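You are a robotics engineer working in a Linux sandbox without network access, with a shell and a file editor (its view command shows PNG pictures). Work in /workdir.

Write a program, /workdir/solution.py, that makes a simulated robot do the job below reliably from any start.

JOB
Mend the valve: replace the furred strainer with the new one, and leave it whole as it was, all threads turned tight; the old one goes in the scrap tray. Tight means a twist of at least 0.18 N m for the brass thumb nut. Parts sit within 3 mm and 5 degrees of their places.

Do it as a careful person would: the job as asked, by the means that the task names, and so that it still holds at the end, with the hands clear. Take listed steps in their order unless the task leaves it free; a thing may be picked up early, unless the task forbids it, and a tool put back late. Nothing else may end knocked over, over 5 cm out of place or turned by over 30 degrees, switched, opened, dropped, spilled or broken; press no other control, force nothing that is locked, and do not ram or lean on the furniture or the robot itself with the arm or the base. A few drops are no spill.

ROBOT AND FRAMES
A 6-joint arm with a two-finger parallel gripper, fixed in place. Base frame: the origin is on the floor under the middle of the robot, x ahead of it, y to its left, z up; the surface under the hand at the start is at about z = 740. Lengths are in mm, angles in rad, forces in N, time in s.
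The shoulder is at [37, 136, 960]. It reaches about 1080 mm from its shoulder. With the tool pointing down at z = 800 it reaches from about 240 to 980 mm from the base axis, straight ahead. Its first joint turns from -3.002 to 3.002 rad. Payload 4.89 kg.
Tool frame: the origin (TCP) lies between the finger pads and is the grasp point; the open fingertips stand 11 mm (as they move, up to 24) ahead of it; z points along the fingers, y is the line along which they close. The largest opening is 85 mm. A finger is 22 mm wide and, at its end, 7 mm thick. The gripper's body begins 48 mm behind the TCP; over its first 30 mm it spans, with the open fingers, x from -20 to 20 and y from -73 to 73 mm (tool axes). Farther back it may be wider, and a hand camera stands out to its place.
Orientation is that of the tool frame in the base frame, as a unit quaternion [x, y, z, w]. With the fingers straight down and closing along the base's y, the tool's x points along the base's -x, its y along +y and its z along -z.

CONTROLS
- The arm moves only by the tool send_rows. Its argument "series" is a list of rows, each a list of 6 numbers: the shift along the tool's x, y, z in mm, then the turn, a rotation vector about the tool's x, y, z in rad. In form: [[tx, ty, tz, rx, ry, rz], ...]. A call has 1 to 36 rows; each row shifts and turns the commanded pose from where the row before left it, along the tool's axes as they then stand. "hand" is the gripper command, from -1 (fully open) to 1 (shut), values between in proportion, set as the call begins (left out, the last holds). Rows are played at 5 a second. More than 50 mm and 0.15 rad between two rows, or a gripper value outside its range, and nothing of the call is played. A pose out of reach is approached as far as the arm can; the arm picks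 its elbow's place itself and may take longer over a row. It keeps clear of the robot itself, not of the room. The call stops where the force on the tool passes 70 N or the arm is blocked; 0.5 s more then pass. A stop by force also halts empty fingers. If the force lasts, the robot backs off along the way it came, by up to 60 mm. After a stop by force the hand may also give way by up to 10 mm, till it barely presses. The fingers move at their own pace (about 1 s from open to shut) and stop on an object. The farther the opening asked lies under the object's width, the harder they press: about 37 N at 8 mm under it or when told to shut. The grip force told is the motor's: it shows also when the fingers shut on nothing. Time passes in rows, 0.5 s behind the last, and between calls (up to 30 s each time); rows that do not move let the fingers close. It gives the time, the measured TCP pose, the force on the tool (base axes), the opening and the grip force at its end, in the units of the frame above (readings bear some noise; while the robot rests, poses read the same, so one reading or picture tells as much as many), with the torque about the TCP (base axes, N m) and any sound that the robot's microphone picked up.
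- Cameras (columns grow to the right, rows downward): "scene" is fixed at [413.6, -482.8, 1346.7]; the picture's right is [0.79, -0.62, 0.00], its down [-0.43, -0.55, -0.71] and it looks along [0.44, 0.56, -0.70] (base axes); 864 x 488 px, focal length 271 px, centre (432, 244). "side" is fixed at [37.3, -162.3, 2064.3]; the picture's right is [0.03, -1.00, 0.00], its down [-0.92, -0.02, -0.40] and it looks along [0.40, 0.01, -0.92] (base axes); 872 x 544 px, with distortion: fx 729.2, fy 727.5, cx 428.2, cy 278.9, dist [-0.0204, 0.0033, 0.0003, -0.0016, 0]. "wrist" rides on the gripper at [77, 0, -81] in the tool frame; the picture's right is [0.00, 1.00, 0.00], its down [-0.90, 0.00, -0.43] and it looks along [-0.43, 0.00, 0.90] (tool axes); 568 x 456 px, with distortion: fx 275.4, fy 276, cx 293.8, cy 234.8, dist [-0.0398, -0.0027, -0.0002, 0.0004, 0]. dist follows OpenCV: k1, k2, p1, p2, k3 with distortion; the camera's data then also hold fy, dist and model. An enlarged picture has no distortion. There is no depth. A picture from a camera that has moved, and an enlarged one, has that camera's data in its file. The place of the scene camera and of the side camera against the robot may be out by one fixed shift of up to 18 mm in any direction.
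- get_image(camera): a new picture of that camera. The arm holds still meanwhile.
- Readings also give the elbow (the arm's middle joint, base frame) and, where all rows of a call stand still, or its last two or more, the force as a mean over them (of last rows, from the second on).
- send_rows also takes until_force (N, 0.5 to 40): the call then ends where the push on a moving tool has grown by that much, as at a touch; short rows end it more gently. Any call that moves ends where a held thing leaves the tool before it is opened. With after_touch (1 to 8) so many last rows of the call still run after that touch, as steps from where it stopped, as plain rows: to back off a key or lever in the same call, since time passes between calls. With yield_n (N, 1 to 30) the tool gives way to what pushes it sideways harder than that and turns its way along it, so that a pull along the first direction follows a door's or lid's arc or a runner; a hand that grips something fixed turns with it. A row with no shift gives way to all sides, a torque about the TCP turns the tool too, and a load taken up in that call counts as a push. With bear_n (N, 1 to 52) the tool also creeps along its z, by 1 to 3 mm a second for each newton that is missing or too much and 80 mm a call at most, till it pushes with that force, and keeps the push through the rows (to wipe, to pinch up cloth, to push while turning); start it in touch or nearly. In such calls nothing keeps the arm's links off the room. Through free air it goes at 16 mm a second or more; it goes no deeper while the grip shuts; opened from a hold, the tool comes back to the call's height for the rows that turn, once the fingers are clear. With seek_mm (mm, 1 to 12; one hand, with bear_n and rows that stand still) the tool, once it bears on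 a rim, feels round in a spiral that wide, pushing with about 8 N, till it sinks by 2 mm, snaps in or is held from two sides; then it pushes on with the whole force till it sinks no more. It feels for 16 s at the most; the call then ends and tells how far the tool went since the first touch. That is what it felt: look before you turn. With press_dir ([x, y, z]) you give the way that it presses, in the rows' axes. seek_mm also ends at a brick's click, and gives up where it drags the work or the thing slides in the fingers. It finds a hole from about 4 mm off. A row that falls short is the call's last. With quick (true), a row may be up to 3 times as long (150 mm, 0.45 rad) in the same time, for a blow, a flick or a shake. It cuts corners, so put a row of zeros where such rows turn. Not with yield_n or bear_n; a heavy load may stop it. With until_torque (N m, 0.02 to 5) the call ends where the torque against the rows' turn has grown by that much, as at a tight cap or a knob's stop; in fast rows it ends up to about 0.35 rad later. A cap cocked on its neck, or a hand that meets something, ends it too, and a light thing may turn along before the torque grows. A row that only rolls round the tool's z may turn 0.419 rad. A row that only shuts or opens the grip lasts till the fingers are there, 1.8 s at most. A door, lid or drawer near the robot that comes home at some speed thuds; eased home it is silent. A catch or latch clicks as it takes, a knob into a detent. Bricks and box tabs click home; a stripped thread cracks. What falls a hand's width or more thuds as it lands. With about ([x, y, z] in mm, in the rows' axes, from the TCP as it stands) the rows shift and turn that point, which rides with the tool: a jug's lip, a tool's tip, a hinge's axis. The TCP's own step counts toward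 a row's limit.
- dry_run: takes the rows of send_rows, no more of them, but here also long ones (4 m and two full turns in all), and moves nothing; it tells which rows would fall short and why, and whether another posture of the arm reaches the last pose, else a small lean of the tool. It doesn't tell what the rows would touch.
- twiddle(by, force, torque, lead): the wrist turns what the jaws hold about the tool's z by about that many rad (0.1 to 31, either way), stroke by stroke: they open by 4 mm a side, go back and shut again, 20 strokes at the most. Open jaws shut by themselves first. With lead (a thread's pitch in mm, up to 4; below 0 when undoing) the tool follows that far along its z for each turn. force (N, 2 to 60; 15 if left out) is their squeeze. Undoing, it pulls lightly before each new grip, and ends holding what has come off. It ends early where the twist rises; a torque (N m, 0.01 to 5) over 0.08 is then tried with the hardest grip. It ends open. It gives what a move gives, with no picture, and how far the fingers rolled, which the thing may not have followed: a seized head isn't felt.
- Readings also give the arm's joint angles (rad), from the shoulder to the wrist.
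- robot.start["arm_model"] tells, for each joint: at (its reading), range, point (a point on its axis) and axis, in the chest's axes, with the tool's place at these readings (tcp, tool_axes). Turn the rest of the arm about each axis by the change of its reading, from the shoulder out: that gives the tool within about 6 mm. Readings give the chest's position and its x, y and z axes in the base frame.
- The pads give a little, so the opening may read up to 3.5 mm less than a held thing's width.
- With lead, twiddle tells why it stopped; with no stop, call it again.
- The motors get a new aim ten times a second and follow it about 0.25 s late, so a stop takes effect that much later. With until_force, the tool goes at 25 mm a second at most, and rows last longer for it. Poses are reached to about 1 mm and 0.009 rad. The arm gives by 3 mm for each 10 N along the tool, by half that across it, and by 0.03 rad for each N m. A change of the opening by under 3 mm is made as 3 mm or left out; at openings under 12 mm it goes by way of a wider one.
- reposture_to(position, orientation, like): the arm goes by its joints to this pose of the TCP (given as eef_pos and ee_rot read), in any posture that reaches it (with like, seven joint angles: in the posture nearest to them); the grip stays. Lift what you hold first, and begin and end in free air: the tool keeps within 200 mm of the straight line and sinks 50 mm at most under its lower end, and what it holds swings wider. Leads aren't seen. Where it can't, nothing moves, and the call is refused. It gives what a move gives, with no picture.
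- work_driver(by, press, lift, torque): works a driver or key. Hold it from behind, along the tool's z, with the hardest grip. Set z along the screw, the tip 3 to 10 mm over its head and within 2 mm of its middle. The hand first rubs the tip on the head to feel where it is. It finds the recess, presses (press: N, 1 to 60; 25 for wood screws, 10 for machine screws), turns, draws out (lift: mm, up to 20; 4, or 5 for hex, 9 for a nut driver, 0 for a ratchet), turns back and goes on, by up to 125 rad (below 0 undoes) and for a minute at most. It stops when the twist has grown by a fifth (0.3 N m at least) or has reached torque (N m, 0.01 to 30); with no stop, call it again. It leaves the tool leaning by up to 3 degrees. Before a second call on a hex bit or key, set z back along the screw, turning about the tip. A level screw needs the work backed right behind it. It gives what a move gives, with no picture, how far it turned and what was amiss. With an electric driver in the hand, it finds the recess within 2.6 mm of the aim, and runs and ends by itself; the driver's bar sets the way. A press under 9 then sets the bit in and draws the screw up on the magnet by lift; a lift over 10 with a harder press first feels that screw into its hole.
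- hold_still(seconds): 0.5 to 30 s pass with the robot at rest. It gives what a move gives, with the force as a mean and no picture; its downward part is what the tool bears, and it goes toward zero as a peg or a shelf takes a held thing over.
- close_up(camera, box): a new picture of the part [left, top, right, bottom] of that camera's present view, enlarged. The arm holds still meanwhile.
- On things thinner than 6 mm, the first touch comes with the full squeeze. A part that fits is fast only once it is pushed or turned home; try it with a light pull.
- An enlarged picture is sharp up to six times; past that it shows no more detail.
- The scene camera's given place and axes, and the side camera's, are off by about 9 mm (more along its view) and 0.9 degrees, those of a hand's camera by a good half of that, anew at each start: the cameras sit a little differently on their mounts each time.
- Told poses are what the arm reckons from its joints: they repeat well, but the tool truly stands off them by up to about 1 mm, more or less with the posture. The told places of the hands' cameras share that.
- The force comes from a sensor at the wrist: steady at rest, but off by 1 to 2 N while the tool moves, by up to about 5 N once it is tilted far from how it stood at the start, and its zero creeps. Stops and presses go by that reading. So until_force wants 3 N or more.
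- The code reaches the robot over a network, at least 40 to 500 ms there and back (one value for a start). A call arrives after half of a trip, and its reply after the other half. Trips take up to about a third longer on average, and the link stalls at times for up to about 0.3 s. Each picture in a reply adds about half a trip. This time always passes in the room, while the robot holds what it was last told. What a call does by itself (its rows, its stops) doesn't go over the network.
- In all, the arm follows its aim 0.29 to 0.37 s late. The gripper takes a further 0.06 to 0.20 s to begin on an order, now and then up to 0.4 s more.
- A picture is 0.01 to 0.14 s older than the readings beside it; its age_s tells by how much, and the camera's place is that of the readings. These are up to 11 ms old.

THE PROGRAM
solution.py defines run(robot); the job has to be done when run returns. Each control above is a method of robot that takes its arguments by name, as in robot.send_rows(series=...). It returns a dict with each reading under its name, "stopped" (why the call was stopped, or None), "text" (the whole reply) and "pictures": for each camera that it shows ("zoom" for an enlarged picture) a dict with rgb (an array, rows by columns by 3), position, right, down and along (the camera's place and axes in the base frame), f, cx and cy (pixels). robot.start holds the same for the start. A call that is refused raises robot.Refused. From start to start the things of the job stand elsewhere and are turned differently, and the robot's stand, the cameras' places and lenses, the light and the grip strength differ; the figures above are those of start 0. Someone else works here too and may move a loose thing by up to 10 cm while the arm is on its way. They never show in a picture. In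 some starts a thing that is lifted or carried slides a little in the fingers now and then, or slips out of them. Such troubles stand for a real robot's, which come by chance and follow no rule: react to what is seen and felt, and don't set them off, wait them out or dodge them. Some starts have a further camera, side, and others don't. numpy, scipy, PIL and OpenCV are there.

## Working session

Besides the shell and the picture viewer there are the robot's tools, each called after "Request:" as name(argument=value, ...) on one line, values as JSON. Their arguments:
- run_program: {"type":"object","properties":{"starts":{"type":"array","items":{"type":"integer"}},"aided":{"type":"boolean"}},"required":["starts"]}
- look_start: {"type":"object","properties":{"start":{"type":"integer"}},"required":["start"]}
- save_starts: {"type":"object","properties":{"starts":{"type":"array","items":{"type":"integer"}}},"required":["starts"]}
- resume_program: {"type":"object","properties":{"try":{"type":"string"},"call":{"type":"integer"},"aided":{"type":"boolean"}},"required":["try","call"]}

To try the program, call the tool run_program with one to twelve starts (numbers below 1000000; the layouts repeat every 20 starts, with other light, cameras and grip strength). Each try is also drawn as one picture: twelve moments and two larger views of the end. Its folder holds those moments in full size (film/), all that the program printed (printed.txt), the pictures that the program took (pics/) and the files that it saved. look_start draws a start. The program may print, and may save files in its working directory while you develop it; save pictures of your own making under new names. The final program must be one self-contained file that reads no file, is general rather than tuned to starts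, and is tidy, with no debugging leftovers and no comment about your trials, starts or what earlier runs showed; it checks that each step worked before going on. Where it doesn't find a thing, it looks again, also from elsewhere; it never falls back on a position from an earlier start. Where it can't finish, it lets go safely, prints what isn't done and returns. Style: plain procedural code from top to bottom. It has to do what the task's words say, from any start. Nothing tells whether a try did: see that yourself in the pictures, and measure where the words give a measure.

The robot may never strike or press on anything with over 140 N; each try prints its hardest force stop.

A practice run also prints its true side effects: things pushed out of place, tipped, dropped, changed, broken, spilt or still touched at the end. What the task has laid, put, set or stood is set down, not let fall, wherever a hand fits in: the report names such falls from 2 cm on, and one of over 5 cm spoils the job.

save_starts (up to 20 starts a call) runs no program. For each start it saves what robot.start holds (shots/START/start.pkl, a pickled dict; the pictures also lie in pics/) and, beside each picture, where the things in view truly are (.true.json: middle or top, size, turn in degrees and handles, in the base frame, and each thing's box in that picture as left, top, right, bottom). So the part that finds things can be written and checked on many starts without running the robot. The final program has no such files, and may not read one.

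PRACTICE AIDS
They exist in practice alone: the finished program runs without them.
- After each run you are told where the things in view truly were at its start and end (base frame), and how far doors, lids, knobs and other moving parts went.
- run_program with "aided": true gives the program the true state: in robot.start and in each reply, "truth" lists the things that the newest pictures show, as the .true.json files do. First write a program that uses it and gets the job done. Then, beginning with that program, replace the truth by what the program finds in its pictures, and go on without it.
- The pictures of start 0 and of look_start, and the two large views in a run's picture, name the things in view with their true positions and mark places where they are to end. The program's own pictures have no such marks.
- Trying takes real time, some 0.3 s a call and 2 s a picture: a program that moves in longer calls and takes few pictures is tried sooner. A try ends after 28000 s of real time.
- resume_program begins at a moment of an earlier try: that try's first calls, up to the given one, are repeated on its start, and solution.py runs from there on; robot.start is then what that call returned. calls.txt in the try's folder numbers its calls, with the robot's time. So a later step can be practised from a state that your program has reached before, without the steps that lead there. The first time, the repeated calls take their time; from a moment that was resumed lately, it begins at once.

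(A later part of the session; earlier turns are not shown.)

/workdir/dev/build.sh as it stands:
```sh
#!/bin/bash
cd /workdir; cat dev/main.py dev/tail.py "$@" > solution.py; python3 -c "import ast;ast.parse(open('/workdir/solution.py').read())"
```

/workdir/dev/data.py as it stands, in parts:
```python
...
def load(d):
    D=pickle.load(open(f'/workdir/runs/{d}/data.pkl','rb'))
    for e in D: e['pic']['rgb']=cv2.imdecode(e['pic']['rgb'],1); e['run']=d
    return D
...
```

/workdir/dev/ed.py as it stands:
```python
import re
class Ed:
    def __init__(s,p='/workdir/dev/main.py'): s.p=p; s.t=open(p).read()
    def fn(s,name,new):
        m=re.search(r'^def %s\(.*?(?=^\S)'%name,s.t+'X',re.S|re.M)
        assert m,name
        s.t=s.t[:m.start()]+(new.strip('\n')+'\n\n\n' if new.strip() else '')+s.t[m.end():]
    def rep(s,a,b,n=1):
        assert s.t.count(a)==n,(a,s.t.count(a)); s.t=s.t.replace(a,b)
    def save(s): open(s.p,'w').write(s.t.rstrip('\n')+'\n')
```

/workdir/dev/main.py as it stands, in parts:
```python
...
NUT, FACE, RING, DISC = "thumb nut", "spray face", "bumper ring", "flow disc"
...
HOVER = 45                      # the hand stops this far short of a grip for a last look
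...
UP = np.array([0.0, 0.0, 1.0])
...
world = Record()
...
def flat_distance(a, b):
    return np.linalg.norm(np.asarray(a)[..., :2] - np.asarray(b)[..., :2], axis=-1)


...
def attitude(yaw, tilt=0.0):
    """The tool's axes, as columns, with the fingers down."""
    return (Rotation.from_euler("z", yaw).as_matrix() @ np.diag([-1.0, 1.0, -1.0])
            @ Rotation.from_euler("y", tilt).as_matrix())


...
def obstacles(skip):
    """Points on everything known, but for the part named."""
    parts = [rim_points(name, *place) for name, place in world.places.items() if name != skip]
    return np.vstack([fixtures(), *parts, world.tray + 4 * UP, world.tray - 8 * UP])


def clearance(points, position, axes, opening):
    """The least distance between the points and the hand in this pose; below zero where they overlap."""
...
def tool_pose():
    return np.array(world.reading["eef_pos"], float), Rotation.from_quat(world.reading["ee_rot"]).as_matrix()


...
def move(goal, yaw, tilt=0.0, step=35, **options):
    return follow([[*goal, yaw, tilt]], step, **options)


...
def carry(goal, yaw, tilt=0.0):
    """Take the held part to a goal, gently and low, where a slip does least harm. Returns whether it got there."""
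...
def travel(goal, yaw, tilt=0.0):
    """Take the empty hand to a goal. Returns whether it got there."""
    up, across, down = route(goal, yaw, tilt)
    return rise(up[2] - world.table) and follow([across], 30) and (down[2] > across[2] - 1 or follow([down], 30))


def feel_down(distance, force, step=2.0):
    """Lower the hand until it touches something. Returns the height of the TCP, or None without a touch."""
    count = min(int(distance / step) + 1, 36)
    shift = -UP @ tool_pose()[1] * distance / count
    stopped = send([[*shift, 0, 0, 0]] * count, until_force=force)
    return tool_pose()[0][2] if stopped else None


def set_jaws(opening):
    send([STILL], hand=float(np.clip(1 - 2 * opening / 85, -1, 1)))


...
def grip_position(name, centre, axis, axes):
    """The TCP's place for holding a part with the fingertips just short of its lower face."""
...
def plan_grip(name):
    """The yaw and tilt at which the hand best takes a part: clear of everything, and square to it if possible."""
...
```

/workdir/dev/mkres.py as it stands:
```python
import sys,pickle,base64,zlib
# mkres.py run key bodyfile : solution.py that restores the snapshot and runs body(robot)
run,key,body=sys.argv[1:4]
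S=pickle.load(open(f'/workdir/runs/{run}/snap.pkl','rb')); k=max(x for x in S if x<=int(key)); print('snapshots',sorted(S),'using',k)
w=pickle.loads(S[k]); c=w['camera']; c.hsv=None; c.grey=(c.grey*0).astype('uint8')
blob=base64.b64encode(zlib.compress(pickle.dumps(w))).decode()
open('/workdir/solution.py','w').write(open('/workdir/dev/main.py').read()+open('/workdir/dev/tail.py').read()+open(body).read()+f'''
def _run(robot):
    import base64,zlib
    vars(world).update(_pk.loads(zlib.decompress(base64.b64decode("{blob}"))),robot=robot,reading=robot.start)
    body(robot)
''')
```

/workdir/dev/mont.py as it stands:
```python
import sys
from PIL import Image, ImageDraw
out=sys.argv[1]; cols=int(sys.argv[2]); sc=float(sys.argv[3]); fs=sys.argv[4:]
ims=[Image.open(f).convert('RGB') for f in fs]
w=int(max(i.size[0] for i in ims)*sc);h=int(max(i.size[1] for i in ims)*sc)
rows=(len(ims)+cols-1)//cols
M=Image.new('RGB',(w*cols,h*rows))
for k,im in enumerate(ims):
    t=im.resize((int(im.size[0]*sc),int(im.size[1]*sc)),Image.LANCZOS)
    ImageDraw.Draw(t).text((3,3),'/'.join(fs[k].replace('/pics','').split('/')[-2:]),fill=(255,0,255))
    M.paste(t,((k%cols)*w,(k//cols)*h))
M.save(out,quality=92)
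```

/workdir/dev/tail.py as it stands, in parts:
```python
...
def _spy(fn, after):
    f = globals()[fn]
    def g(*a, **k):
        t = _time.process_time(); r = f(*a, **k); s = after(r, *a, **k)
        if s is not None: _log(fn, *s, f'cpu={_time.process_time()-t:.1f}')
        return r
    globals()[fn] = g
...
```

```bash
cd /workdir && head -30 runs/041_start294/log.txt | cut -c1-170; grep tighten_nut runs/041_start294/log.txt
```

```text
[3 t=568] carry True [795.2, 74.0, 785.4] 0.0 cpu=0.0
[4 t=570] feel_down 778.2 [1.5, -0.8, 0.8] cpu=0.0
[4 t=570] set_down False [795.3  73.9 778.2] cpu=0.0
[7 t=580] carry True [543.5, -129.4, 785.7] 0.8 cpu=0.0
[8 t=582] feel_down 778.5 [0.7, -0.5, 0.3] cpu=0.0
[10 t=586] set_down True [ 543.7 -129.2  810.4] cpu=0.0
[16 t=598] fit_part    bumper ring [ 543.38 -129.22  752.38] [0. 0. 1.] 0.13 cpu=0.0
[16 t=598] measure bumper ring True [ 543.3  -129.53  752.64] truth [543.0, -130.0, 754.0] tilt 0 cpu=0.1
[17 t=598] plan_grip bumper ring 0.0 0.0 cpu=0.4
[21 t=608] fit_pose    hover bumper ring [0.09 0.05 0.  ] 0.07 truth [543.0, -130.0, 754.0] tilt 0 cpu=0.0
[25 t=616] pick bumper ring True [ 0.27 -0.   15.71] 58.8 29.7 truth [543.0, -129.0, 754.0] tilt 0 cpu=0.4
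[27 t=622] carry True [659.4, 9.0, 928.9] -0.29 cpu=0.0
[28 t=630] feel_down 872.2 [1.0, -0.8, 0.2] cpu=0.0
[28 t=630] lower_onto_stud bumper ring True [659.8   9.2 872.2] -0.2 truth [660.0, 9.0, 858.0] tilt 0 cpu=0.0
[32 t=635] fit_pose    hover bumper ring [ 0.15 -1.09  0.  ] 0.07 truth [660.0, 9.0, 858.0] tilt 0 cpu=0.0
[32 t=635] glance ONVALVE bumper ring [ 0.15 -1.09] truth [660.0, 9.0, 858.0] tilt 0 [659.3   10.47] cpu=0.0
[32 t=635] put_on bumper ring cpu=0.5
[37 t=645] fit_part    spray face [507.67  14.16 743.74] [0. 0. 1.] 0.06 cpu=0.0
[37 t=645] fit_part    spray face [507.46  14.3  744.06] [0. 0. 1.] 0.18 cpu=0.0
[37 t=645] fit_part    spray face [507.59  14.2  743.58] [0. 0. 1.] 0.15 cpu=0.0
[37 t=645] fit_part    spray face [507.39  14.36 743.91] [0. 0. 1.] 0.23 cpu=0.0
[37 t=645] measure spray face True [507.3   14.47 743.2 ] truth [508.0, 14.0, 745.0] tilt 0 cpu=0.1
[38 t=645] plan_grip spray face 0.0 0.0 cpu=0.3
[42 t=655] fit_pose    hover spray face [ 0.13 -0.02  0.  ] 0.05 truth [508.0, 14.0, 745.0] tilt 0 cpu=0.0
[42 t=655] fit_pose    hover spray face [-0.15  0.18  0.  ] 0.16 truth [508.0, 14.0, 745.0] tilt 0 cpu=0.0
[46 t=664] pick spray face True [ 0.49 -0.   17.86] 50.4 33.2 truth [508.0, 15.0, 745.0] tilt 0 cpu=0.4
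[48 t=670] carry True [659.8, 10.4, 920.9] -0.07 cpu=0.0
[49 t=674] feel_down 892.7 [1.1, -1.0, 0.8] cpu=0.0
[49 t=674] lower_onto_stud spray face True [660.   10.3 892.7] -0.3 truth [659.0, 10.0, 876.0] tilt 0 cpu=0.0
[53 t=680] fit_pose    hover spray face [ 0.23 -0.2   0.  ] 0.05 truth [659.0, 11.0, 876.0] tilt 0 cpu=0.0
[153 t=908] tighten_nut 0.3 cpu=0.1
```

```bash
cd /workdir && for d in runs/040_*; do echo $(basename $d) $(grep "ONVALVE bumper" $d/log.txt | cut -d' ' -f7- | cut -c1-110); done; grep -E "ring" runs/040_start327/log.txt | tail -12 | cut -c1-180
```

```text
040_start294 [-0.41 -0.01] truth [659.0, 10.0, 858.0] tilt 0 [659.32 10.49] cpu=0.0
040_start320 [-0.28 0.57] truth [509.0, -89.0, 858.0] tilt 0 [509.73 -89.62] cpu=0.0
040_start321 [-0.6 0.67] truth [559.0, 111.0, 858.0] tilt 0 [558.76 110.53] cpu=0.0
040_start322 [ 0.02 -1.37] truth [709.0, 58.0, 858.0] tilt 0 [709.02 59.33] cpu=0.0
040_start323 [ 0.52 -0.25] truth [560.0, -660.0, 858.0] tilt 0 [ 560.41 -658.79] cpu=0.0
040_start324 [0.07 0.19] truth [659.0, -39.0, 858.0] tilt 0 [659.57 -39.48] cpu=0.0
040_start325 [-0.48 -0.13] truth [659.0, 10.0, 858.0] tilt 0 [659.46 10.22] cpu=0.0
040_start326 [-0.21 1.96] truth [509.0, 12.0, 858.0] tilt 0 [509.82 10.27] cpu=0.0
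040_start327 [ 1.41 -1.16] truth [511.0, -41.0, 858.0] tilt 0 [509.8 -40.08] cpu=0.0
040_start328 [0.25 1.2 ] truth [660.0, 111.0, 858.0] tilt 0 [658.92 110.75] cpu=0.0
040_start329 [ 0.27 -0.5 ] truth [710.0, 60.0, 858.0] tilt 0 [709.64 60.35] cpu=0.0
040_start330 [0.37 0.1 ] truth [560.0, 10.0, 858.0] tilt 0 [559.11 10.37] cpu=0.0
[133 t=230] plan_grip bumper ring 0.0 0.0 cpu=0.0
[141 t=243] pick bumper ring True [ 0.67 -0.   15.36] 58.3 32.6 truth [509.0, -40.0, 858.0] tilt 0 cpu=0.0
[147 t=256] take_off bumper ring cpu=0.0
[233 t=408] fit_part    bumper ring [499.91 192.02 751.89] [0. 0. 1.] 0.15 cpu=0.0
[233 t=408] measure bumper ring True [501.8  191.92 753.43] truth [499.0, 192.0, 754.0] tilt 0 cpu=0.1
[234 t=408] plan_grip bumper ring 0.0 0.0 cpu=0.3
[238 t=416] fit_pose    hover bumper ring [ 0.21 -0.01  0.  ] 0.11 truth [499.0, 192.0, 754.0] tilt 0 cpu=0.0
[242 t=422] pick bumper ring True [ 0.13 -0.   16.11] 58.3 27.1 truth [499.0, 192.0, 754.0] tilt 0 cpu=0.4
[245 t=435] lower_onto_stud bumper ring True [511.9 -40.8 871.9] -1.5 truth [511.0, -41.0, 858.0] tilt 0 cpu=0.0
[249 t=440] fit_pose    hover bumper ring [ 1.41 -1.16  0.  ] 0.13 truth [511.0, -41.0, 858.0] tilt 0 cpu=0.0
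[249 t=440] glance ONVALVE bumper ring [ 1.41 -1.16] truth [511.0, -41.0, 858.0] tilt 0 [509.8  -40.08] cpu=0.0
[249 t=440] put_on bumper ring cpu=0.5
```

```bash
cd /workdir && cat > /tmp/a.py <<'EOF'
import glob,re,numpy as np
rows=[]
for f in sorted(glob.glob('runs/04[0]_*/log.txt')+glob.glob('runs/039_*/log.txt')+glob.glob('runs/035_*/log.txt')):
    L=open(f).read().split('\n'); valve=None
    for i,l in enumerate(L):
        if 'solve_mount' in l:
            valve=np.array(re.findall(r'\[([^\]]*)\]',l)[3].split(),float)
        if 'lower_onto_stud' in l and 'True' in l:
            c=[x for x in L[max(i-4,0):i] if ' carry ' in x]
            if not c or any('SEEK' in x for x in L[i-3:i]): continue
            p0=np.array(re.findall(r'\[([^\]]*)\]',c[-1])[1].split(','),float)
            p1=np.array(re.findall(r'\[([^\]]*)\]',l)[1].split(),float)
            rows.append((l.split()[3]+l.split()[4],*(p0-valve)[:2],*(p1-p0)[:2],*(p1-valve)[:2]))
for n in sorted({r[0] for r in rows}):
    a=np.array([r[1:] for r in rows if r[0]==n]); 
    print(n,len(a),'after carry rms/max',np.hypot(a[:,0],a[:,1]).mean().round(2),np.hypot(a[:,0],a[:,1]).max().round(2),'during descent',np.hypot(a[:,2],a[:,3]).mean().round(2),np.hypot(a[:,2],a[:,3]).max().round(2),'end',np.hypot(a[:,4],a[:,5]).mean().round(2),np.hypot(a[:,4],a[:,5]).max().round(2))
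print(np.array([r[1:] for r in rows if r[0]=='bumperring']).round(1))
EOF
python3 /tmp/a.py
```

```text
bumperring 35 after carry rms/max 0.97 2.13 during descent 0.41 1.33 end 0.93 2.22
flowdisc 36 after carry rms/max 0.88 2.54 during descent 0.58 1.57 end 0.61 1.46
newstrainer 39 after carry rms/max 0.85 1.69 during descent 0.5 1.41 end 0.61 1.52
sprayface 35 after carry rms/max 0.91 2.24 during descent 0.52 1.62 end 0.72 1.6
thumbnut 33 after carry rms/max 0.72 2.04 during descent 0.71 1.89 end 0.51 1.23
[[ 0.7  0.5  0.  -0.2  0.7  0.3]
 [ 0.4 -0.8 -0.1  0.2  0.3 -0.6]
 [ 0.6  0.1 -0.3 -0.1  0.3 -0. ]
 [ 0.6  0.   0.  -0.5  0.6 -0.5]
 [ 0.6 -0.8 -0.5  0.4  0.1 -0.4]
 [ 0.7  0.8  0.4  0.   1.1  0.8]
 [ 0.1  0.3  0.5  0.   0.6  0.3]
 [ 0.2  0.5  0.1 -0.1  0.3  0.4]
 [ 0.6  1.1  0.3 -0.1  0.9  1. ]
 [ 0.1 -1.   0.4  0.3  0.5 -0.7]
 [-0.7 -0.1  0.5  0.1 -0.2 -0. ]
 [-0.2  0.3  0.3  0.1  0.1  0.4]
 [ 0.6  0.6 -0.3 -0.1  0.4  0.5]
 [-1.2 -0.9  0.3  0.1 -0.9 -0.8]
 [ 0.8  0.5  0.2 -0.2  1.   0.3]
 [ 1.5  0.8  0.   0.1  1.5  0.9]
 [ 1.7 -0.8  0.1  0.5  1.8 -0.3]
 [ 1.4  0.5 -0.2 -0.3  1.2  0.2]
 [ 1.4 -0.2  0.   0.1  1.4 -0.1]
 [ 1.3 -1.5 -0.3  0.2  1.  -1.3]
 [-0.3 -1.2  0.3 -0.2  0.  -1.4]
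 [-0.3 -0.7  0.4  0.3  0.1 -0.4]
 [-0.9 -0.7 -0.1 -0.1 -1.  -0.8]
 [ 0.1 -0.1 -0.1  0.1 -0.   0. ]
 [-0.4  0.1  0.   0.  -0.4  0.1]
 [ 0.3  0.9 -0.1 -0.6  0.2  0.3]
 [ 0.7 -0.5 -0.1 -0.4  0.6 -0.9]
 [ 0.2  0.3  0.  -0.8  0.2 -0.5]
 [ 0.2 -0.   0.5  0.2  0.7  0.2]
 [-0.2 -0.5 -0.5  0.4 -0.7 -0.1]
 [-0.4  0.8  0.2  0.3 -0.2  1.1]
 [ 2.  -0.7  0.1  0.   2.1 -0.7]
 [-0.4  0.7  0.7 -0.3  0.3  0.3]
 [ 0.9 -0.9  0.4  0.4  1.3 -0.5]
 [ 0.7  0.7  0.3 -1.3  1.  -0.6]]
```

```bash
cd /workdir && cat > /tmp/e1.py <<'EOF'
import sys; sys.path.insert(0,'dev')
from ed import Ed
e=Ed()
e.rep('''    if not carry(seated + above * UP, yaw):
        return False
    touch = feel_down(above + 9, 8)
''','''    if not carry(seated + above * UP, yaw):
        return False
    move(seated + above * UP, yaw)  # takes out the error of the long way
    touch = feel_down(above + 9, 8)
''')
e.save()
EOF
python3 /tmp/e1.py; cat >> dev/tail.py <<'EOF'
_spy('move', lambda r, g, *a, **k: ['FINE', (tool_pose()[0] - g)[:2]] if world.held and not a[1:] and not k and flat_distance(g, world.valve) < 5 else None)
EOF
sh dev/build.sh
```

```text
(no output)
```

Request:
run_program(starts=[331,332,333,334,335,336,337,338,339,340,341,342], aided=true)

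```text
start 331: the program ran to its end; ended at 509 s after 277 calls; force stops 0; side effects: none; picture: runs/042_start331/film.png
truly, at the start (base frame, mm): new strainer middle [555.0, 261.0, 749.0], turned 134.0 degrees; blue bumper ring middle [609.0, 60.0, 858.0], turned -90.0 degrees; spray face middle [609.0, 60.0, 876.0], turned -90.0 degrees; brass thumb nut middle [609.0, 60.0, 889.0], turned -90.0 degrees; scrap tray top [668.0, -115.0, 744.0], turned -97.0 degrees
truly, at the end (base frame, mm): new strainer middle [555.0, 261.0, 749.0], turned 134.0 degrees; blue bumper ring middle [609.0, 59.0, 858.0], turned -106.0 degrees; spray face middle [609.0, 59.0, 876.0], turned -106.0 degrees; brass thumb nut middle [755.0, 90.0, 747.0], turned -15.0 degrees; scrap tray top [668.0, -115.0, 744.0], turned -97.0 degrees; leaflet middle [955.0, 59.0, 873.0], turned -97.0 degrees; scrap tray middle [668.0, -115.0, 752.0], turned -97.0 degrees
Stopped: the thumb nut could not be taken off. Not done: take off the thumb nut, take off the spray face, take off the bumper ring, take off the flow disc, scrap the furred strainer, put on the new strainer, put on the flow disc, put on the bumper ring, put on the spray face, tighten the thumb nut.

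start 332: the program ran to its end; ended at 783 s after 387 calls; force stops 0; side effects: none; picture: runs/042_start332/film.png
truly, at the start (base frame, mm): new strainer middle [699.0, 250.0, 749.0], turned -18.0 degrees; blue bumper ring middle [609.0, 60.0, 858.0], turned -90.0 degrees; spray face middle [609.0, 60.0, 876.0], turned -90.0 degrees; brass thumb nut middle [609.0, 60.0, 889.0], turned -90.0 degrees; scrap tray top [499.0, -135.0, 744.0], turned -120.0 degrees; leaflet middle [885.0, 147.0, 873.0], turned -101.0 degrees
truly, at the end (base frame, mm): new strainer middle [609.0, 60.0, 853.0], turned -18.0 degrees; blue bumper ring middle [608.0, 60.0, 858.0], turned -86.0 degrees; spray face middle [609.0, 61.0, 876.0], turned -104.0 degrees; brass thumb nut middle [609.0, 60.0, 888.0], turned -45.0 degrees; furred strainer middle [501.0, -137.0, 753.0], turned -67.0 degrees; scrap tray top [499.0, -135.0, 744.0], turned -120.0 degrees; leaflet middle [885.0, 147.0, 873.0], turned -101.0 degrees; scrap tray middle [499.0, -135.0, 752.0], turned -120.0 degrees
The valve is mended and its nut is tight; the furred strainer is in the scrap tray.

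start 333: the program ran to its end; ended at 766 s after 412 calls; force stops 0; side effects: none; picture: runs/042_start333/film.png
truly, at the start (base frame, mm): new strainer middle [510.0, -155.0, 749.0], turned -54.0 degrees; blue bumper ring middle [559.0, -40.0, 858.0], turned -90.0 degrees; spray face middle [559.0, -40.0, 876.0], turned -90.0 degrees; brass thumb nut middle [559.0, -40.0, 889.0], turned -90.0 degrees; scrap tray top [579.0, -269.0, 744.0], turned -95.0 degrees; scrap tray middle [579.0, -269.0, 752.0], turned -95.0 degrees; blue wash jet middle [554.0, -655.0, 757.0], turned -90.0 degrees
truly, at the end (base frame, mm): new strainer middle [559.0, -40.0, 853.0], turned -80.0 degrees; blue bumper ring middle [560.0, -40.0, 858.0], turned -107.0 degrees; spray face middle [559.0, -40.0, 876.0], turned -79.0 degrees; brass thumb nut middle [559.0, -40.0, 889.0], turned -34.0 degrees; furred strainer middle [580.0, -272.0, 753.0], turned -110.0 degrees; scrap tray top [579.0, -269.0, 744.0], turned -95.0 degrees; leaflet middle [793.0, -31.0, 873.0], turned -88.0 degrees; scrap tray middle [579.0, -269.0, 752.0], turned -95.0 degrees
The valve is mended and its nut is tight; the furred strainer is in the scrap tray.

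start 334: the program ran to its end; ended at 747 s after 401 calls; force stops 0; side effects: none; picture: runs/042_start334/film.png
truly, at the start (base frame, mm): new strainer middle [697.0, 123.0, 749.0], turned -34.0 degrees; blue bumper ring middle [659.0, 10.0, 858.0], turned -90.0 degrees; spray face middle [659.0, 10.0, 876.0], turned -90.0 degrees; brass thumb nut middle [659.0, 10.0, 889.0], turned -90.0 degrees; scrap tray top [733.0, -159.0, 744.0], turned -68.0 degrees
truly, at the end (base frame, mm): new strainer middle [659.0, 11.0, 853.0], turned -35.0 degrees; blue bumper ring middle [659.0, 11.0, 858.0], turned -93.0 degrees; spray face middle [658.0, 10.0, 876.0], turned -107.0 degrees; brass thumb nut middle [659.0, 10.0, 889.0], turned -27.0 degrees; furred strainer middle [735.0, -160.0, 753.0], turned -100.0 degrees; scrap tray top [733.0, -159.0, 744.0], turned -68.0 degrees; scrap tray middle [733.0, -159.0, 752.0], turned -68.0 degrees; leaflet middle [992.0, 22.0, 873.0], turned -97.0 degrees
The valve is mended and its nut is tight; the furred strainer is in the scrap tray.

start 335: the program ran to its end; ended at 717 s after 378 calls; force stops 0; side effects: none; picture: runs/042_start335/film.png
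truly, at the start (base frame, mm): new strainer middle [394.0, 36.0, 749.0], turned 45.0 degrees; blue bumper ring middle [509.0, 60.0, 858.0], turned -90.0 degrees; spray face middle [509.0, 60.0, 876.0], turned -90.0 degrees; brass thumb nut middle [509.0, 60.0, 889.0], turned -90.0 degrees; scrap tray top [522.0, -124.0, 744.0], turned -92.0 degrees; blue wash jet middle [504.0, -555.0, 757.0], turned -90.0 degrees; blue wash jet middle [554.0, -555.0, 757.0], turned -90.0 degrees; orange wash jet middle [504.0, -605.0, 757.0], turned -90.0 degrees; scrap tray middle [522.0, -124.0, 752.0], turned -92.0 degrees; orange wash jet middle [604.0, -555.0, 757.0], turned -90.0 degrees; black end plug middle [554.0, -605.0, 756.0], turned -90.0 degrees
truly, at the end (base frame, mm): new strainer middle [509.0, 60.0, 853.0], turned 46.0 degrees; blue bumper ring middle [509.0, 60.0, 858.0], turned -77.0 degrees; spray face middle [508.0, 60.0, 876.0], turned -111.0 degrees; brass thumb nut middle [509.0, 60.0, 889.0], turned 31.0 degrees; furred strainer middle [524.0, -125.0, 753.0], turned -108.0 degrees; scrap tray top [522.0, -124.0, 744.0], turned -92.0 degrees; leaflet middle [764.0, 132.0, 873.0], turned -104.0 degrees; scrap tray middle [522.0, -124.0, 752.0], turned -92.0 degrees
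The valve is mended and its nut is tight; the furred strainer is in the scrap tray.

start 336: the program ran to its end; ended at 721 s after 384 calls; force stops 0; side effects: none; picture: runs/042_start336/film.png
truly, at the start (base frame, mm): new strainer middle [559.0, 55.0, 749.0], turned -116.0 degrees; blue bumper ring middle [659.0, 10.0, 858.0], turned -90.0 degrees; spray face middle [659.0, 10.0, 876.0], turned -90.0 degrees; brass thumb nut middle [659.0, 10.0, 889.0], turned -90.0 degrees; scrap tray top [625.0, -224.0, 744.0], turned -92.0 degrees
truly, at the end (base frame, mm): new strainer middle [659.0, 10.0, 853.0], turned -116.0 degrees; blue bumper ring middle [659.0, 11.0, 858.0], turned -82.0 degrees; spray face middle [659.0, 11.0, 876.0], turned -96.0 degrees; brass thumb nut middle [659.0, 10.0, 889.0], turned -28.0 degrees; furred strainer middle [627.0, -225.0, 753.0], turned -109.0 degrees; scrap tray top [625.0, -224.0, 744.0], turned -92.0 degrees; scrap tray middle [625.0, -224.0, 752.0], turned -92.0 degrees; leaflet middle [964.0, 122.0, 873.0], turned -71.0 degrees
The valve is mended and its nut is tight; the furred strainer is in the scrap tray.

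start 337: the program ran to its end; ended at 741 s after 404 calls; force stops 0; side effects: none; picture: runs/042_start337/film.png
truly, at the start (base frame, mm): new strainer middle [630.0, 137.0, 749.0], turned -46.0 degrees; blue bumper ring middle [659.0, 10.0, 858.0], turned -90.0 degrees; spray face middle [659.0, 10.0, 876.0], turned -90.0 degrees; brass thumb nut middle [659.0, 10.0, 889.0], turned -90.0 degrees; scrap tray top [542.0, -230.0, 744.0], turned -121.0 degrees; scrap tray middle [542.0, -230.0, 752.0], turned -121.0 degrees
truly, at the end (base frame, mm): new strainer middle [659.0, 11.0, 853.0], turned -46.0 degrees; blue bumper ring middle [659.0, 11.0, 858.0], turned -68.0 degrees; spray face middle [659.0, 11.0, 876.0], turned -94.0 degrees; brass thumb nut middle [659.0, 10.0, 889.0], turned -58.0 degrees; furred strainer middle [543.0, -231.0, 753.0], turned -69.0 degrees; scrap tray top [542.0, -230.0, 744.0], turned -121.0 degrees; leaflet middle [905.0, 68.0, 873.0], turned -82.0 degrees; scrap tray middle [542.0, -230.0, 752.0], turned -121.0 degrees
The valve is mended and its nut is tight; the furred strainer is in the scrap tray.

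start 338: the program ran to its end; ended at 788 s after 391 calls; force stops 0; side effects: none; picture: runs/042_start338/film.png
truly, at the start (base frame, mm): new strainer middle [507.0, 188.0, 749.0], turned 65.0 degrees; blue bumper ring middle [609.0, 60.0, 858.0], turned -90.0 degrees; spray face middle [609.0, 60.0, 876.0], turned -90.0 degrees; brass thumb nut middle [609.0, 60.0, 889.0], turned -90.0 degrees; scrap tray top [559.0, -128.0, 744.0], turned -80.0 degrees; scrap tray middle [559.0, -128.0, 752.0], turned -80.0 degrees
truly, at the end (base frame, mm): new strainer middle [609.0, 60.0, 853.0], turned 65.0 degrees; blue bumper ring middle [608.0, 60.0, 858.0], turned -112.0 degrees; spray face middle [609.0, 60.0, 876.0], turned -93.0 degrees; brass thumb nut middle [609.0, 60.0, 889.0], turned -174.0 degrees; furred strainer middle [560.0, -130.0, 753.0], turned -109.0 degrees; scrap tray top [559.0, -128.0, 744.0], turned -80.0 degrees; leaflet middle [828.0, 125.0, 873.0], turned -95.0 degrees; scrap tray middle [559.0, -128.0, 752.0], turned -80.0 degrees
The valve is mended and its nut is tight; the furred strainer is in the scrap tray.

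start 339: the program ran to its end; ended at 811 s after 384 calls; force stops 0; side effects: none; picture: runs/042_start339/film.png
truly, at the start (base frame, mm): new strainer middle [585.0, 193.0, 749.0], turned -164.0 degrees; blue bumper ring middle [559.0, 60.0, 858.0], turned -90.0 degrees; spray face middle [559.0, 60.0, 876.0], turned -90.0 degrees; brass thumb nut middle [559.0, 60.0, 889.0], turned -90.0 degrees; scrap tray top [461.0, -189.0, 744.0], turned -64.0 degrees; leaflet middle [749.0, 34.0, 873.0], turned -90.0 degrees
truly, at the end (base frame, mm): new strainer middle [559.0, 60.0, 853.0], turned -164.0 degrees; blue bumper ring middle [559.0, 60.0, 858.0], turned -110.0 degrees; spray face middle [559.0, 60.0, 876.0], turned -74.0 degrees; brass thumb nut middle [559.0, 60.0, 889.0], turned 8.0 degrees; furred strainer middle [463.0, -189.0, 753.0], turned -74.0 degrees; scrap tray top [461.0, -189.0, 744.0], turned -64.0 degrees; leaflet middle [749.0, 34.0, 873.0], turned -90.0 degrees; scrap tray middle [461.0, -189.0, 752.0], turned -64.0 degrees
The valve is mended and its nut is tight; the furred strainer is in the scrap tray.

start 340: the program ran to its end; ended at 724 s after 382 calls; force stops 0; side effects: none; picture: runs/042_start340/film.png
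truly, at the start (base frame, mm): new strainer middle [416.0, 70.0, 749.0], turned 71.0 degrees; blue bumper ring middle [509.0, -90.0, 858.0], turned -90.0 degrees; spray face middle [509.0, -90.0, 876.0], turned -90.0 degrees; brass thumb nut middle [509.0, -90.0, 889.0], turned -90.0 degrees; scrap tray top [488.0, -362.0, 744.0], turned -65.0 degrees
truly, at the end (base frame, mm): new strainer middle [509.0, -90.0, 853.0], turned 70.0 degrees; blue bumper ring middle [509.0, -90.0, 858.0], turned -98.0 degrees; spray face middle [510.0, -90.0, 876.0], turned -72.0 degrees; brass thumb nut middle [509.0, -90.0, 889.0], turned -34.0 degrees; furred strainer middle [489.0, -365.0, 753.0], turned -68.0 degrees; scrap tray top [488.0, -362.0, 744.0], turned -65.0 degrees; scrap tray middle [488.0, -362.0, 752.0], turned -65.0 degrees; leaflet middle [864.0, -134.0, 873.0], turned -110.0 degrees
The valve is mended and its nut is tight; the furred strainer is in the scrap tray.

start 341: the program ran to its end; ended at 712 s after 387 calls; force stops 0; side effects: none; picture: runs/042_start341/film.png
truly, at the start (base frame, mm): new strainer middle [456.0, 163.0, 749.0], turned -52.0 degrees; blue bumper ring middle [559.0, 110.0, 858.0], turned -90.0 degrees; spray face middle [559.0, 110.0, 876.0], turned -90.0 degrees; brass thumb nut middle [559.0, 110.0, 889.0], turned -90.0 degrees; scrap tray top [694.0, -103.0, 744.0], turned -125.0 degrees; blue wash jet middle [554.0, -505.0, 757.0], turned -90.0 degrees
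truly, at the end (base frame, mm): new strainer middle [558.0, 111.0, 853.0], turned -52.0 degrees; blue bumper ring middle [559.0, 111.0, 858.0], turned -106.0 degrees; spray face middle [558.0, 111.0, 876.0], turned -80.0 degrees; brass thumb nut middle [559.0, 110.0, 889.0], turned -49.0 degrees; furred strainer middle [695.0, -104.0, 753.0], turned -106.0 degrees; scrap tray top [694.0, -103.0, 744.0], turned -125.0 degrees; scrap tray middle [694.0, -103.0, 752.0], turned -125.0 degrees
The valve is mended and its nut is tight; the furred strainer is in the scrap tray.

start 342: the program ran to its end; ended at 660 s after 388 calls; force stops 0; side effects: none; picture: runs/042_start342/film.png
truly, at the start (base frame, mm): new strainer middle [854.0, 79.0, 749.0], turned -37.0 degrees; blue bumper ring middle [709.0, 60.0, 858.0], turned -90.0 degrees; spray face middle [709.0, 60.0, 876.0], turned -90.0 degrees; brass thumb nut middle [709.0, 60.0, 889.0], turned -90.0 degrees; scrap tray top [617.0, -202.0, 744.0], turned -74.0 degrees; scrap tray middle [617.0, -202.0, 752.0], turned -74.0 degrees
truly, at the end (base frame, mm): new strainer middle [710.0, 60.0, 853.0], turned -37.0 degrees; blue bumper ring middle [710.0, 60.0, 858.0], turned -79.0 degrees; spray face middle [709.0, 60.0, 876.0], turned -102.0 degrees; brass thumb nut middle [709.0, 60.0, 888.0], turned -53.0 degrees; furred strainer middle [618.0, -204.0, 753.0], turned -67.0 degrees; scrap tray top [617.0, -202.0, 744.0], turned -74.0 degrees; leaflet middle [1024.0, 150.0, 873.0], turned -89.0 degrees; scrap tray middle [617.0, -202.0, 752.0], turned -74.0 degrees
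The valve is mended and its nut is tight; the furred strainer is in the scrap tray.
```

```bash
cd /workdir && python3 /tmp/a.py >/dev/null; sed -i "s#runs/04\[0\]_\*/log.txt')+glob.glob('runs/039_\*/log.txt')+glob.glob('runs/035_\*/log.txt')#runs/042_*/log.txt')#" /tmp/a.py; python3 /tmp/a.py | head -5; grep -v -E "turn_nut" runs/042_start331/log.txt | sed -n 25,110p | cut -c1-180
```

```text
bumperring 11 after carry rms/max 1.05 2.14 during descent 1.19 2.65 end 0.51 0.96
flowdisc 11 after carry rms/max 0.94 2.08 during descent 1.01 1.89 end 0.6 0.85
newstrainer 11 after carry rms/max 0.78 1.79 during descent 0.81 1.53 end 0.54 1.14
sprayface 11 after carry rms/max 0.78 1.33 during descent 0.77 1.52 end 0.54 1.1
thumbnut 11 after carry rms/max 1.04 1.93 during descent 1.03 2.16 end 0.63 1.45
[115 t=209]    !! send_rows {} stopped in row 19: the held thing left the tool; the commanded pose is now the measured one None [756.1, 147.3, 782.5] [-0.5, 0.1, 0.1] 16.8
[115 t=214] carry False [756.1, 147.3, 782.5] 1.6 cpu=0.0
[115 t=214] set_down False [756.1 147.3 782.5] cpu=0.0
[121 t=226] fit_part    thumb nut [754.38  90.16 745.65] [ 0.  0. -1.] 0.18 cpu=0.0
[125 t=233] fit_part    thumb nut [753.97  90.23 746.18] [ 0.  0. -1.] 0.22 cpu=0.0
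[125 t=233] measure thumb nut True [754.38  90.16 745.65] truth [755.0, 90.0, 747.0] tilt 180 cpu=0.1
[125 t=233] measure thumb nut True [756.1  147.3  749.34] truth [755.0, 90.0, 747.0] tilt 180 cpu=0.2
[126 t=233] plan_grip thumb nut -1.0 -0.8 cpu=0.5
[130 t=241] fit_pose    hover thumb nut [ 0.67 -0.04  0.  ] 0.25 truth [755.0, 90.0, 747.0] tilt 180 cpu=0.0
[133 t=246] pick thumb nut False None 39.4 0.0 truth [755.0, 90.0, 747.0] tilt 180 cpu=0.5
[139 t=257] fit_part    thumb nut [754.17  90.14 745.58] [ 0.  0. -1.] 0.2 cpu=0.0
[139 t=257] measure thumb nut True [754.64  90.19 746.18] truth [755.0, 90.0, 747.0] tilt 180 cpu=0.1
[140 t=257] plan_grip thumb nut -1.0 -0.8 cpu=0.5
[146 t=270] pick thumb nut False None 39.8 0.1 truth [755.0, 90.0, 747.0] tilt 180 cpu=0.5
[152 t=282] fit_part    thumb nut [754.2   90.11 745.9 ] [ 0.  0. -1.] 0.19 cpu=0.0
[152 t=282] measure thumb nut True [754.17  90.14 745.58] truth [755.0, 90.0, 747.0] tilt 180 cpu=0.1
[153 t=282] plan_grip thumb nut -1.0 -0.8 cpu=0.5
[157 t=290] fit_pose    hover thumb nut [ 0.91 -1.16  0.  ] 0.25 truth [755.0, 90.0, 747.0] tilt 180 cpu=0.0
[160 t=296] pick thumb nut False None 39.4 0.0 truth [755.0, 90.0, 747.0] tilt 180 cpu=0.5
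[166 t=307] fit_part    thumb nut [754.18  90.24 746.11] [ 0.  0. -1.] 0.2 cpu=0.0
[166 t=307] measure thumb nut True [755.12  88.95 745.9 ] truth [755.0, 90.0, 747.0] tilt 180 cpu=0.1
[167 t=307] plan_grip thumb nut -1.0 -0.8 cpu=0.4
[171 t=316] fit_pose    hover thumb nut [ 0.3  -0.48  0.  ] 0.25 truth [755.0, 90.0, 747.0] tilt 180 cpu=0.0
[174 t=321] pick thumb nut False None 38.6 0.1 truth [755.0, 90.0, 747.0] tilt 180 cpu=0.5
[180 t=332] fit_part    thumb nut [754.13  90.26 745.97] [ 0.  0. -1.] 0.23 cpu=0.0
[180 t=332] measure thumb nut True [754.48  89.76 746.11] truth [755.0, 90.0, 747.0] tilt 180 cpu=0.1
[181 t=332] plan_grip thumb nut -1.0 -0.8 cpu=0.5
[187 t=345] pick thumb nut False None 39.4 0.0 truth [755.0, 90.0, 747.0] tilt 180 cpu=0.5
[193 t=357] fit_part    thumb nut [754.14  90.15 746.16] [ 0.  0. -1.] 0.2 cpu=0.0
[193 t=357] measure thumb nut True [754.13  90.26 745.97] truth [755.0, 90.0, 747.0] tilt 180 cpu=0.1
[194 t=357] plan_grip thumb nut -1.0 -0.8 cpu=0.5
[198 t=365] fit_pose    hover thumb nut [ 0.48 -0.53  0.  ] 0.27 truth [755.0, 90.0, 747.0] tilt 180 cpu=0.0
[201 t=370] pick thumb nut False None 39.4 0.0 truth [755.0, 90.0, 747.0] tilt 180 cpu=0.5
[207 t=382] fit_part    thumb nut [753.99  90.15 746.09] [ 0.  0. -1.] 0.21 cpu=0.0
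[207 t=382] measure thumb nut True [754.62  89.62 746.16] truth [755.0, 90.0, 747.0] tilt 180 cpu=0.1
[208 t=382] plan_grip thumb nut -1.0 -0.8 cpu=0.5
[212 t=390] fit_pose    hover thumb nut [ 1.01 -0.93  0.  ] 0.25 truth [755.0, 90.0, 747.0] tilt 180 cpu=0.0
[215 t=395] pick thumb nut False None 38.6 0.1 truth [755.0, 90.0, 747.0] tilt 180 cpu=0.5
[221 t=406] fit_part    thumb nut [754.15  90.18 745.57] [ 0.  0. -1.] 0.2 cpu=0.0
[221 t=406] measure thumb nut True [755.01  89.22 746.09] truth [755.0, 90.0, 747.0] tilt 180 cpu=0.1
[222 t=406] plan_grip thumb nut -1.0 -0.8 cpu=0.5
[228 t=419] pick thumb nut False None 39.4 0.0 truth [755.0, 90.0, 747.0] tilt 180 cpu=0.5
[234 t=431] fit_part    thumb nut [754.15  90.28 746.26] [ 0.  0. -1.] 0.22 cpu=0.0
[234 t=431] measure thumb nut True [754.15  90.18 745.57] truth [755.0, 90.0, 747.0] tilt 180 cpu=0.1
[235 t=431] plan_grip thumb nut -1.0 -0.8 cpu=0.5
[239 t=439] fit_pose    hover thumb nut [ 0.41 -0.32  0.  ] 0.24 truth [755.0, 90.0, 747.0] tilt 180 cpu=0.0
[242 t=444] pick thumb nut False None 39.8 0.0 truth [755.0, 90.0, 747.0] tilt 180 cpu=0.5
[248 t=456] fit_part    thumb nut [754.12  90.18 745.74] [ 0.  0. -1.] 0.19 cpu=0.0
[248 t=456] measure thumb nut True [754.56  89.96 746.26] truth [755.0, 90.0, 747.0] tilt 180 cpu=0.1
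[249 t=456] plan_grip thumb nut -1.0 -0.8 cpu=0.5
[253 t=464] fit_pose    hover thumb nut [ 1.33 -2.06  0.  ] 0.25 truth [755.0, 90.0, 747.0] tilt 180 cpu=0.0
[256 t=469] pick thumb nut False None 39.4 0.0 truth [755.0, 90.0, 747.0] tilt 180 cpu=0.5
[262 t=481] fit_part    thumb nut [754.01  90.25 745.77] [ 0.  0. -1.] 0.2 cpu=0.0
[262 t=481] measure thumb nut True [755.45  88.12 745.74] truth [755.0, 90.0, 747.0] tilt 180 cpu=0.1
[263 t=481] plan_grip thumb nut -1.0 -0.8 cpu=0.4
[269 t=494] pick thumb nut False None 39.4 0.1 truth [755.0, 90.0, 747.0] tilt 180 cpu=0.4
[275 t=506] fit_part    thumb nut [754.03  90.26 746.08] [ 0.  0. -1.] 0.24 cpu=0.0
[275 t=506] measure thumb nut True [754.01  90.25 745.77] truth [755.0, 90.0, 747.0] tilt 180 cpu=0.1
```

```bash
cd /workdir && sed -n 126,136p runs/042_start331/calls.txt | cut -c1-400; ls runs/042_start331/pics | sed -n 1,200p | tr '\n' ' ' | cut -c1-1500; ls runs/042_start331/film
```

```text
126 233.8 s dry_run
127 235.4 s send_rows
128 238.7 s send_rows
129 241.0 s send_rows
130 241.2 s close_up
131 242.8 s send_rows
132 244.9 s send_rows
133 245.9 s send_rows
134 247.6 s send_rows
135 249.7 s send_rows
136 252.8 s send_rows
000_scene.json 000_scene.png 000_side.json 000_side.png 000_wrist.json 000_wrist.png 002_zoom.json 002_zoom.png 004_zoom.json 004_zoom.png 007_zoom.json 007_zoom.png 009_zoom.json 009_zoom.png 012_zoom.json 012_zoom.png 014_zoom.json 014_zoom.png 017_zoom.json 017_zoom.png 020_zoom.json 020_zoom.png 030_wrist.json 030_wrist.png 033_wrist.json 033_wrist.png 035_wrist.json 035_wrist.png 037_wrist.json 037_wrist.png 040_wrist.json 040_wrist.png 042_wrist.json 042_wrist.png 045_zoom.json 045_zoom.png 047_zoom.json 047_zoom.png 147_zoom.json 147_zoom.png 149_zoom.json 149_zoom.png 151_zoom.json 151_zoom.png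 153_zoom.json 153_zoom.png 159_zoom.json 159_zoom.png 167_zoom.json 167_zoom.png 169_zoom.json 169_zoom.png 182_zoom.json 182_zoom.png 184_zoom.json 184_zoom.png 189_zoom.json 189_zoom.png 197_zoom.json 197_zoom.png 199_zoom.json 199_zoom.png 205_zoom.json 205_zoom.png 213_zoom.json 213_zoom.png 215_zoom.json 215_zoom.png 227_zoom.json 227_zoom.png 229_zoom.json 229_zoom.png 235_zoom.json 235_zoom.png 242_zoom.json 242_zoom.png 244_zoom.json 244_zoom.png 250_zoom.json 250_zoom.png 257_zoom.json 257_zoom.png 259_zoom.json 259_zoom.png 271_zoom.json 271_zoom.png 274_zoom.json 274_zoom.png 279_zoom.json 279_zoom.png 286_zoom.json 286_zoom.png 289_zoom.json 289_zoom.png 294_zoom.json 294_zoom.png 301_zoom.json 301_zoom.png 304_zoom.json 304_zoom.png 315_zoom.json 315_zoom.png 317_zoom.json 317_zoom.png 
00_0s.png
01_27s.png
02_54s.png
03_81s.png
04_108s.png
05_138s.png
06_177s.png
07_222s.png
08_277s.png
09_345s.png
10_431s.png
11_509s.png
```

View /workdir/runs/042_start331/film.png

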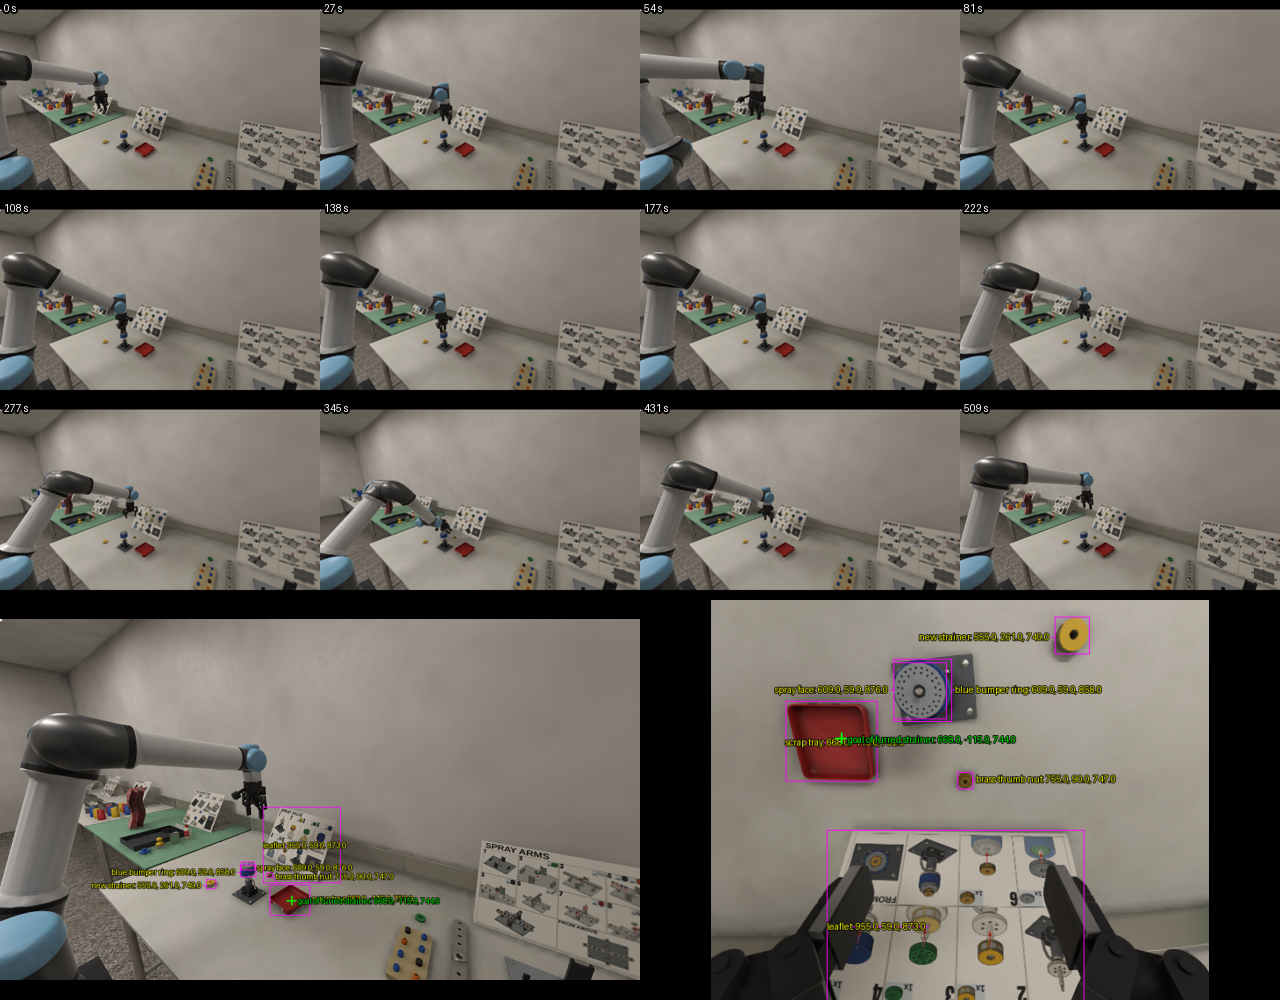

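```bash
cd /workdir && cat > dev/b6.py <<'EOF'
def body(robot):
    world.held=None; world.places[NUT]=(np.array([754.38,90.16,745.65]),-UP)
    for i in range(1):
        centre, axis = world.places[NUT]
        yaw, tilt = plan_grip(NUT); axes = attitude(yaw, tilt)
        position = grip_position(NUT, centre, axis, axes)
        print('goal', position, world.table, yaw, tilt, 'clear', clearance(obstacles(NUT), position, axes, 39))
        set_jaws(39)
        print(travel(position - HOVER * axes[:, 2], yaw, tilt), tool_pose()[0], world.reading['ft_force'])
        print(move(position - 22 * axes[:, 2], yaw, tilt, step=12), tool_pose()[0], world.reading['ft_force'], world.reading['stopped'])
        print(move(position, yaw, tilt, step=4, until_force=8), tool_pose()[0], world.reading['text'])
        robot.get_image(camera='wrist'); robot.close_up(camera='side', box=[300,100,560,300]);  robot.close_up(camera='scene', box=[230,200,480,400])
EOF
python3 dev/mkres.py 042_start331 125 dev/b6.py
```

```text
snapshots [38] using 38
```

Request:
resume_program(try="042_start331", call=125, aided=true)

```text
start 331: the program ran to its end; ended at 246 s after 9 calls; force stops 0; side effects: none; picture: runs/043_start331/film.png
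truly, at the start (base frame, mm): new strainer middle [555.0, 261.0, 749.0], turned 134.0 degrees; blue bumper ring middle [609.0, 60.0, 858.0], turned -90.0 degrees; spray face middle [609.0, 60.0, 876.0], turned -90.0 degrees; brass thumb nut middle [609.0, 60.0, 889.0], turned -90.0 degrees; scrap tray top [668.0, -115.0, 744.0], turned -97.0 degrees
truly, at the end (base frame, mm): new strainer middle [555.0, 261.0, 749.0], turned 134.0 degrees; blue bumper ring middle [609.0, 59.0, 858.0], turned -94.0 degrees; spray face middle [609.0, 59.0, 876.0], turned -94.0 degrees; brass thumb nut middle [755.0, 90.0, 747.0], turned -15.0 degrees; scrap tray top [668.0, -115.0, 744.0], turned -97.0 degrees; leaflet middle [955.0, 59.0, 873.0], turned -97.0 degrees; scrap tray middle [668.0, -115.0, 752.0], turned -97.0 degrees
goal [749.63  99.33 765.01] 739.3376885601017 -1.0932334150974181 -0.8 clear 25.961432343785205
True [735.4 128.  796.2] [-1.5, 1.0, 1.3]
False [743.3 116.5 786.5] [-1.7, 1.5, 0.9] None
False [742.8 124.2 793.5] clock: 244.8
eef_pos: [742.8, 124.2, 793.5]
ee_rot: [0.477, 0.787, -0.201, 0.335]
ft_force: [-1.3, 1.8, 0.8]
wrist_torque: [-0.12, -0.07, 0.0]
opening: 39.4
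finger_force: 0.1
joint angles: [0.23, 0.831, 0.0, 1.655, 2.738, 2.342, 1.216]
elbow: [364.0, 78.0, 1246.9]
joints allow a turn about the tool's z of: [1.745, -4.189]
the forearm leant on something, up to 80 N
chest position: [0.0, -0.1, 960.0]
chest axes: [[1.0, -0.0001, 0.0], [0.0001, 1.0, 0.0], [0.0, 0.0, 1.0]]
hardest press of base, trunk or arm so far: 79 N
stops so far: 1
stopped in row 3: the arm was blocked (forearm on something outside); the commanded pose is now the measured one
```

```bash
cd /workdir && ls runs/043_start331/pics; python3 dev/mont.py v/m.jpg 2 1.0 $(ls runs/043_start331/pics/*zoom.png | tail -2); python3 - <<'EOF'
import pickle,glob
f=sorted(glob.glob('/workdir/shots/*/start.pkl'))[0]
s=pickle.load(open(f,'rb')); print(f, s.keys()); import pprint; pprint.pprint(s['arm_model'],width=200); print(s['text'])
EOF
grep -l -E "leant|blocked" runs/*/log.txt | wc -l; grep -h -E "blocked" runs/0[234]*/log.txt | cut -c1-200 | head
```

```text
154_zoom.json
154_zoom.png
162_wrist.json
162_wrist.png
163_zoom.json
163_zoom.png
164_zoom.json
164_zoom.png
/workdir/shots/0/start.pkl dict_keys(['stopped', 'text', 'clock', 'eef_pos', 'ee_rot', 'ft_force', 'wrist_torque', 'opening', 'finger_force', 'joint angles', 'elbow', 'chest position', 'chest axes', 'pictures', 'arm_model'])
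{'at': [0.16511, -0.08884, 0.0, 1.61879, 1.52856, 1.57097, 0.16528],
 'axis': [[0.0, 0.0, 1.0], [-0.1644, 0.9864, 0.0], [0.0, 0.0, 0.0], [-0.1644, 0.9864, 0.0], [0.1644, -0.9864, 0.0], [-0.9864, -0.1644, 0.0014], [-0.0013, -0.0004, -1.0]],
 'point': [[60.0, 0.0, 0.0], [37.3, 136.1, 0.0], [37.3, 136.1, 0.0], [21.6, 0.7, 423.3], [408.0, 65.1, 439.4], [387.1, 190.4, 439.4], [485.6, 206.8, 339.2]],
 'range': [[-2.96706, 2.96706], [-1.65806, 1.95477], [0.0, 0.0], [0.03491, 2.86234], [-1.15192, 4.76475], [-2.96706, 2.96706], [-3.05433, 3.05433]],
 'slides': [False, False, False, False, False, False, False],
 'tcp': [485.4, 206.7, 197.2],
 'tool_axes': [[-1.0, 0.0, 0.0013], [0.0, 1.0, -0.0004], [-0.0013, -0.0004, -1.0]]}
clock: 0.0
eef_pos: [485.4, 206.7, 1157.2]
ee_rot: [0.0, 1.0, 0.0, -0.001]
ft_force: [0.0, 0.0, 0.0]
wrist_torque: [0.0, 0.0, 0.0]
opening: 85.3
finger_force: 0.2
joint angles: [0.166, -0.089, 0.0, 1.618, 1.529, 1.571, 0.166]
elbow: [22.0, 1.1, 1382.9]
chest position: [-0.1, 0.1, 960.0]
chest axes: [[1.0, 0.0, 0.0], [0.0, 1.0, 0.0], [0.0, 0.0, 1.0]]
0
```

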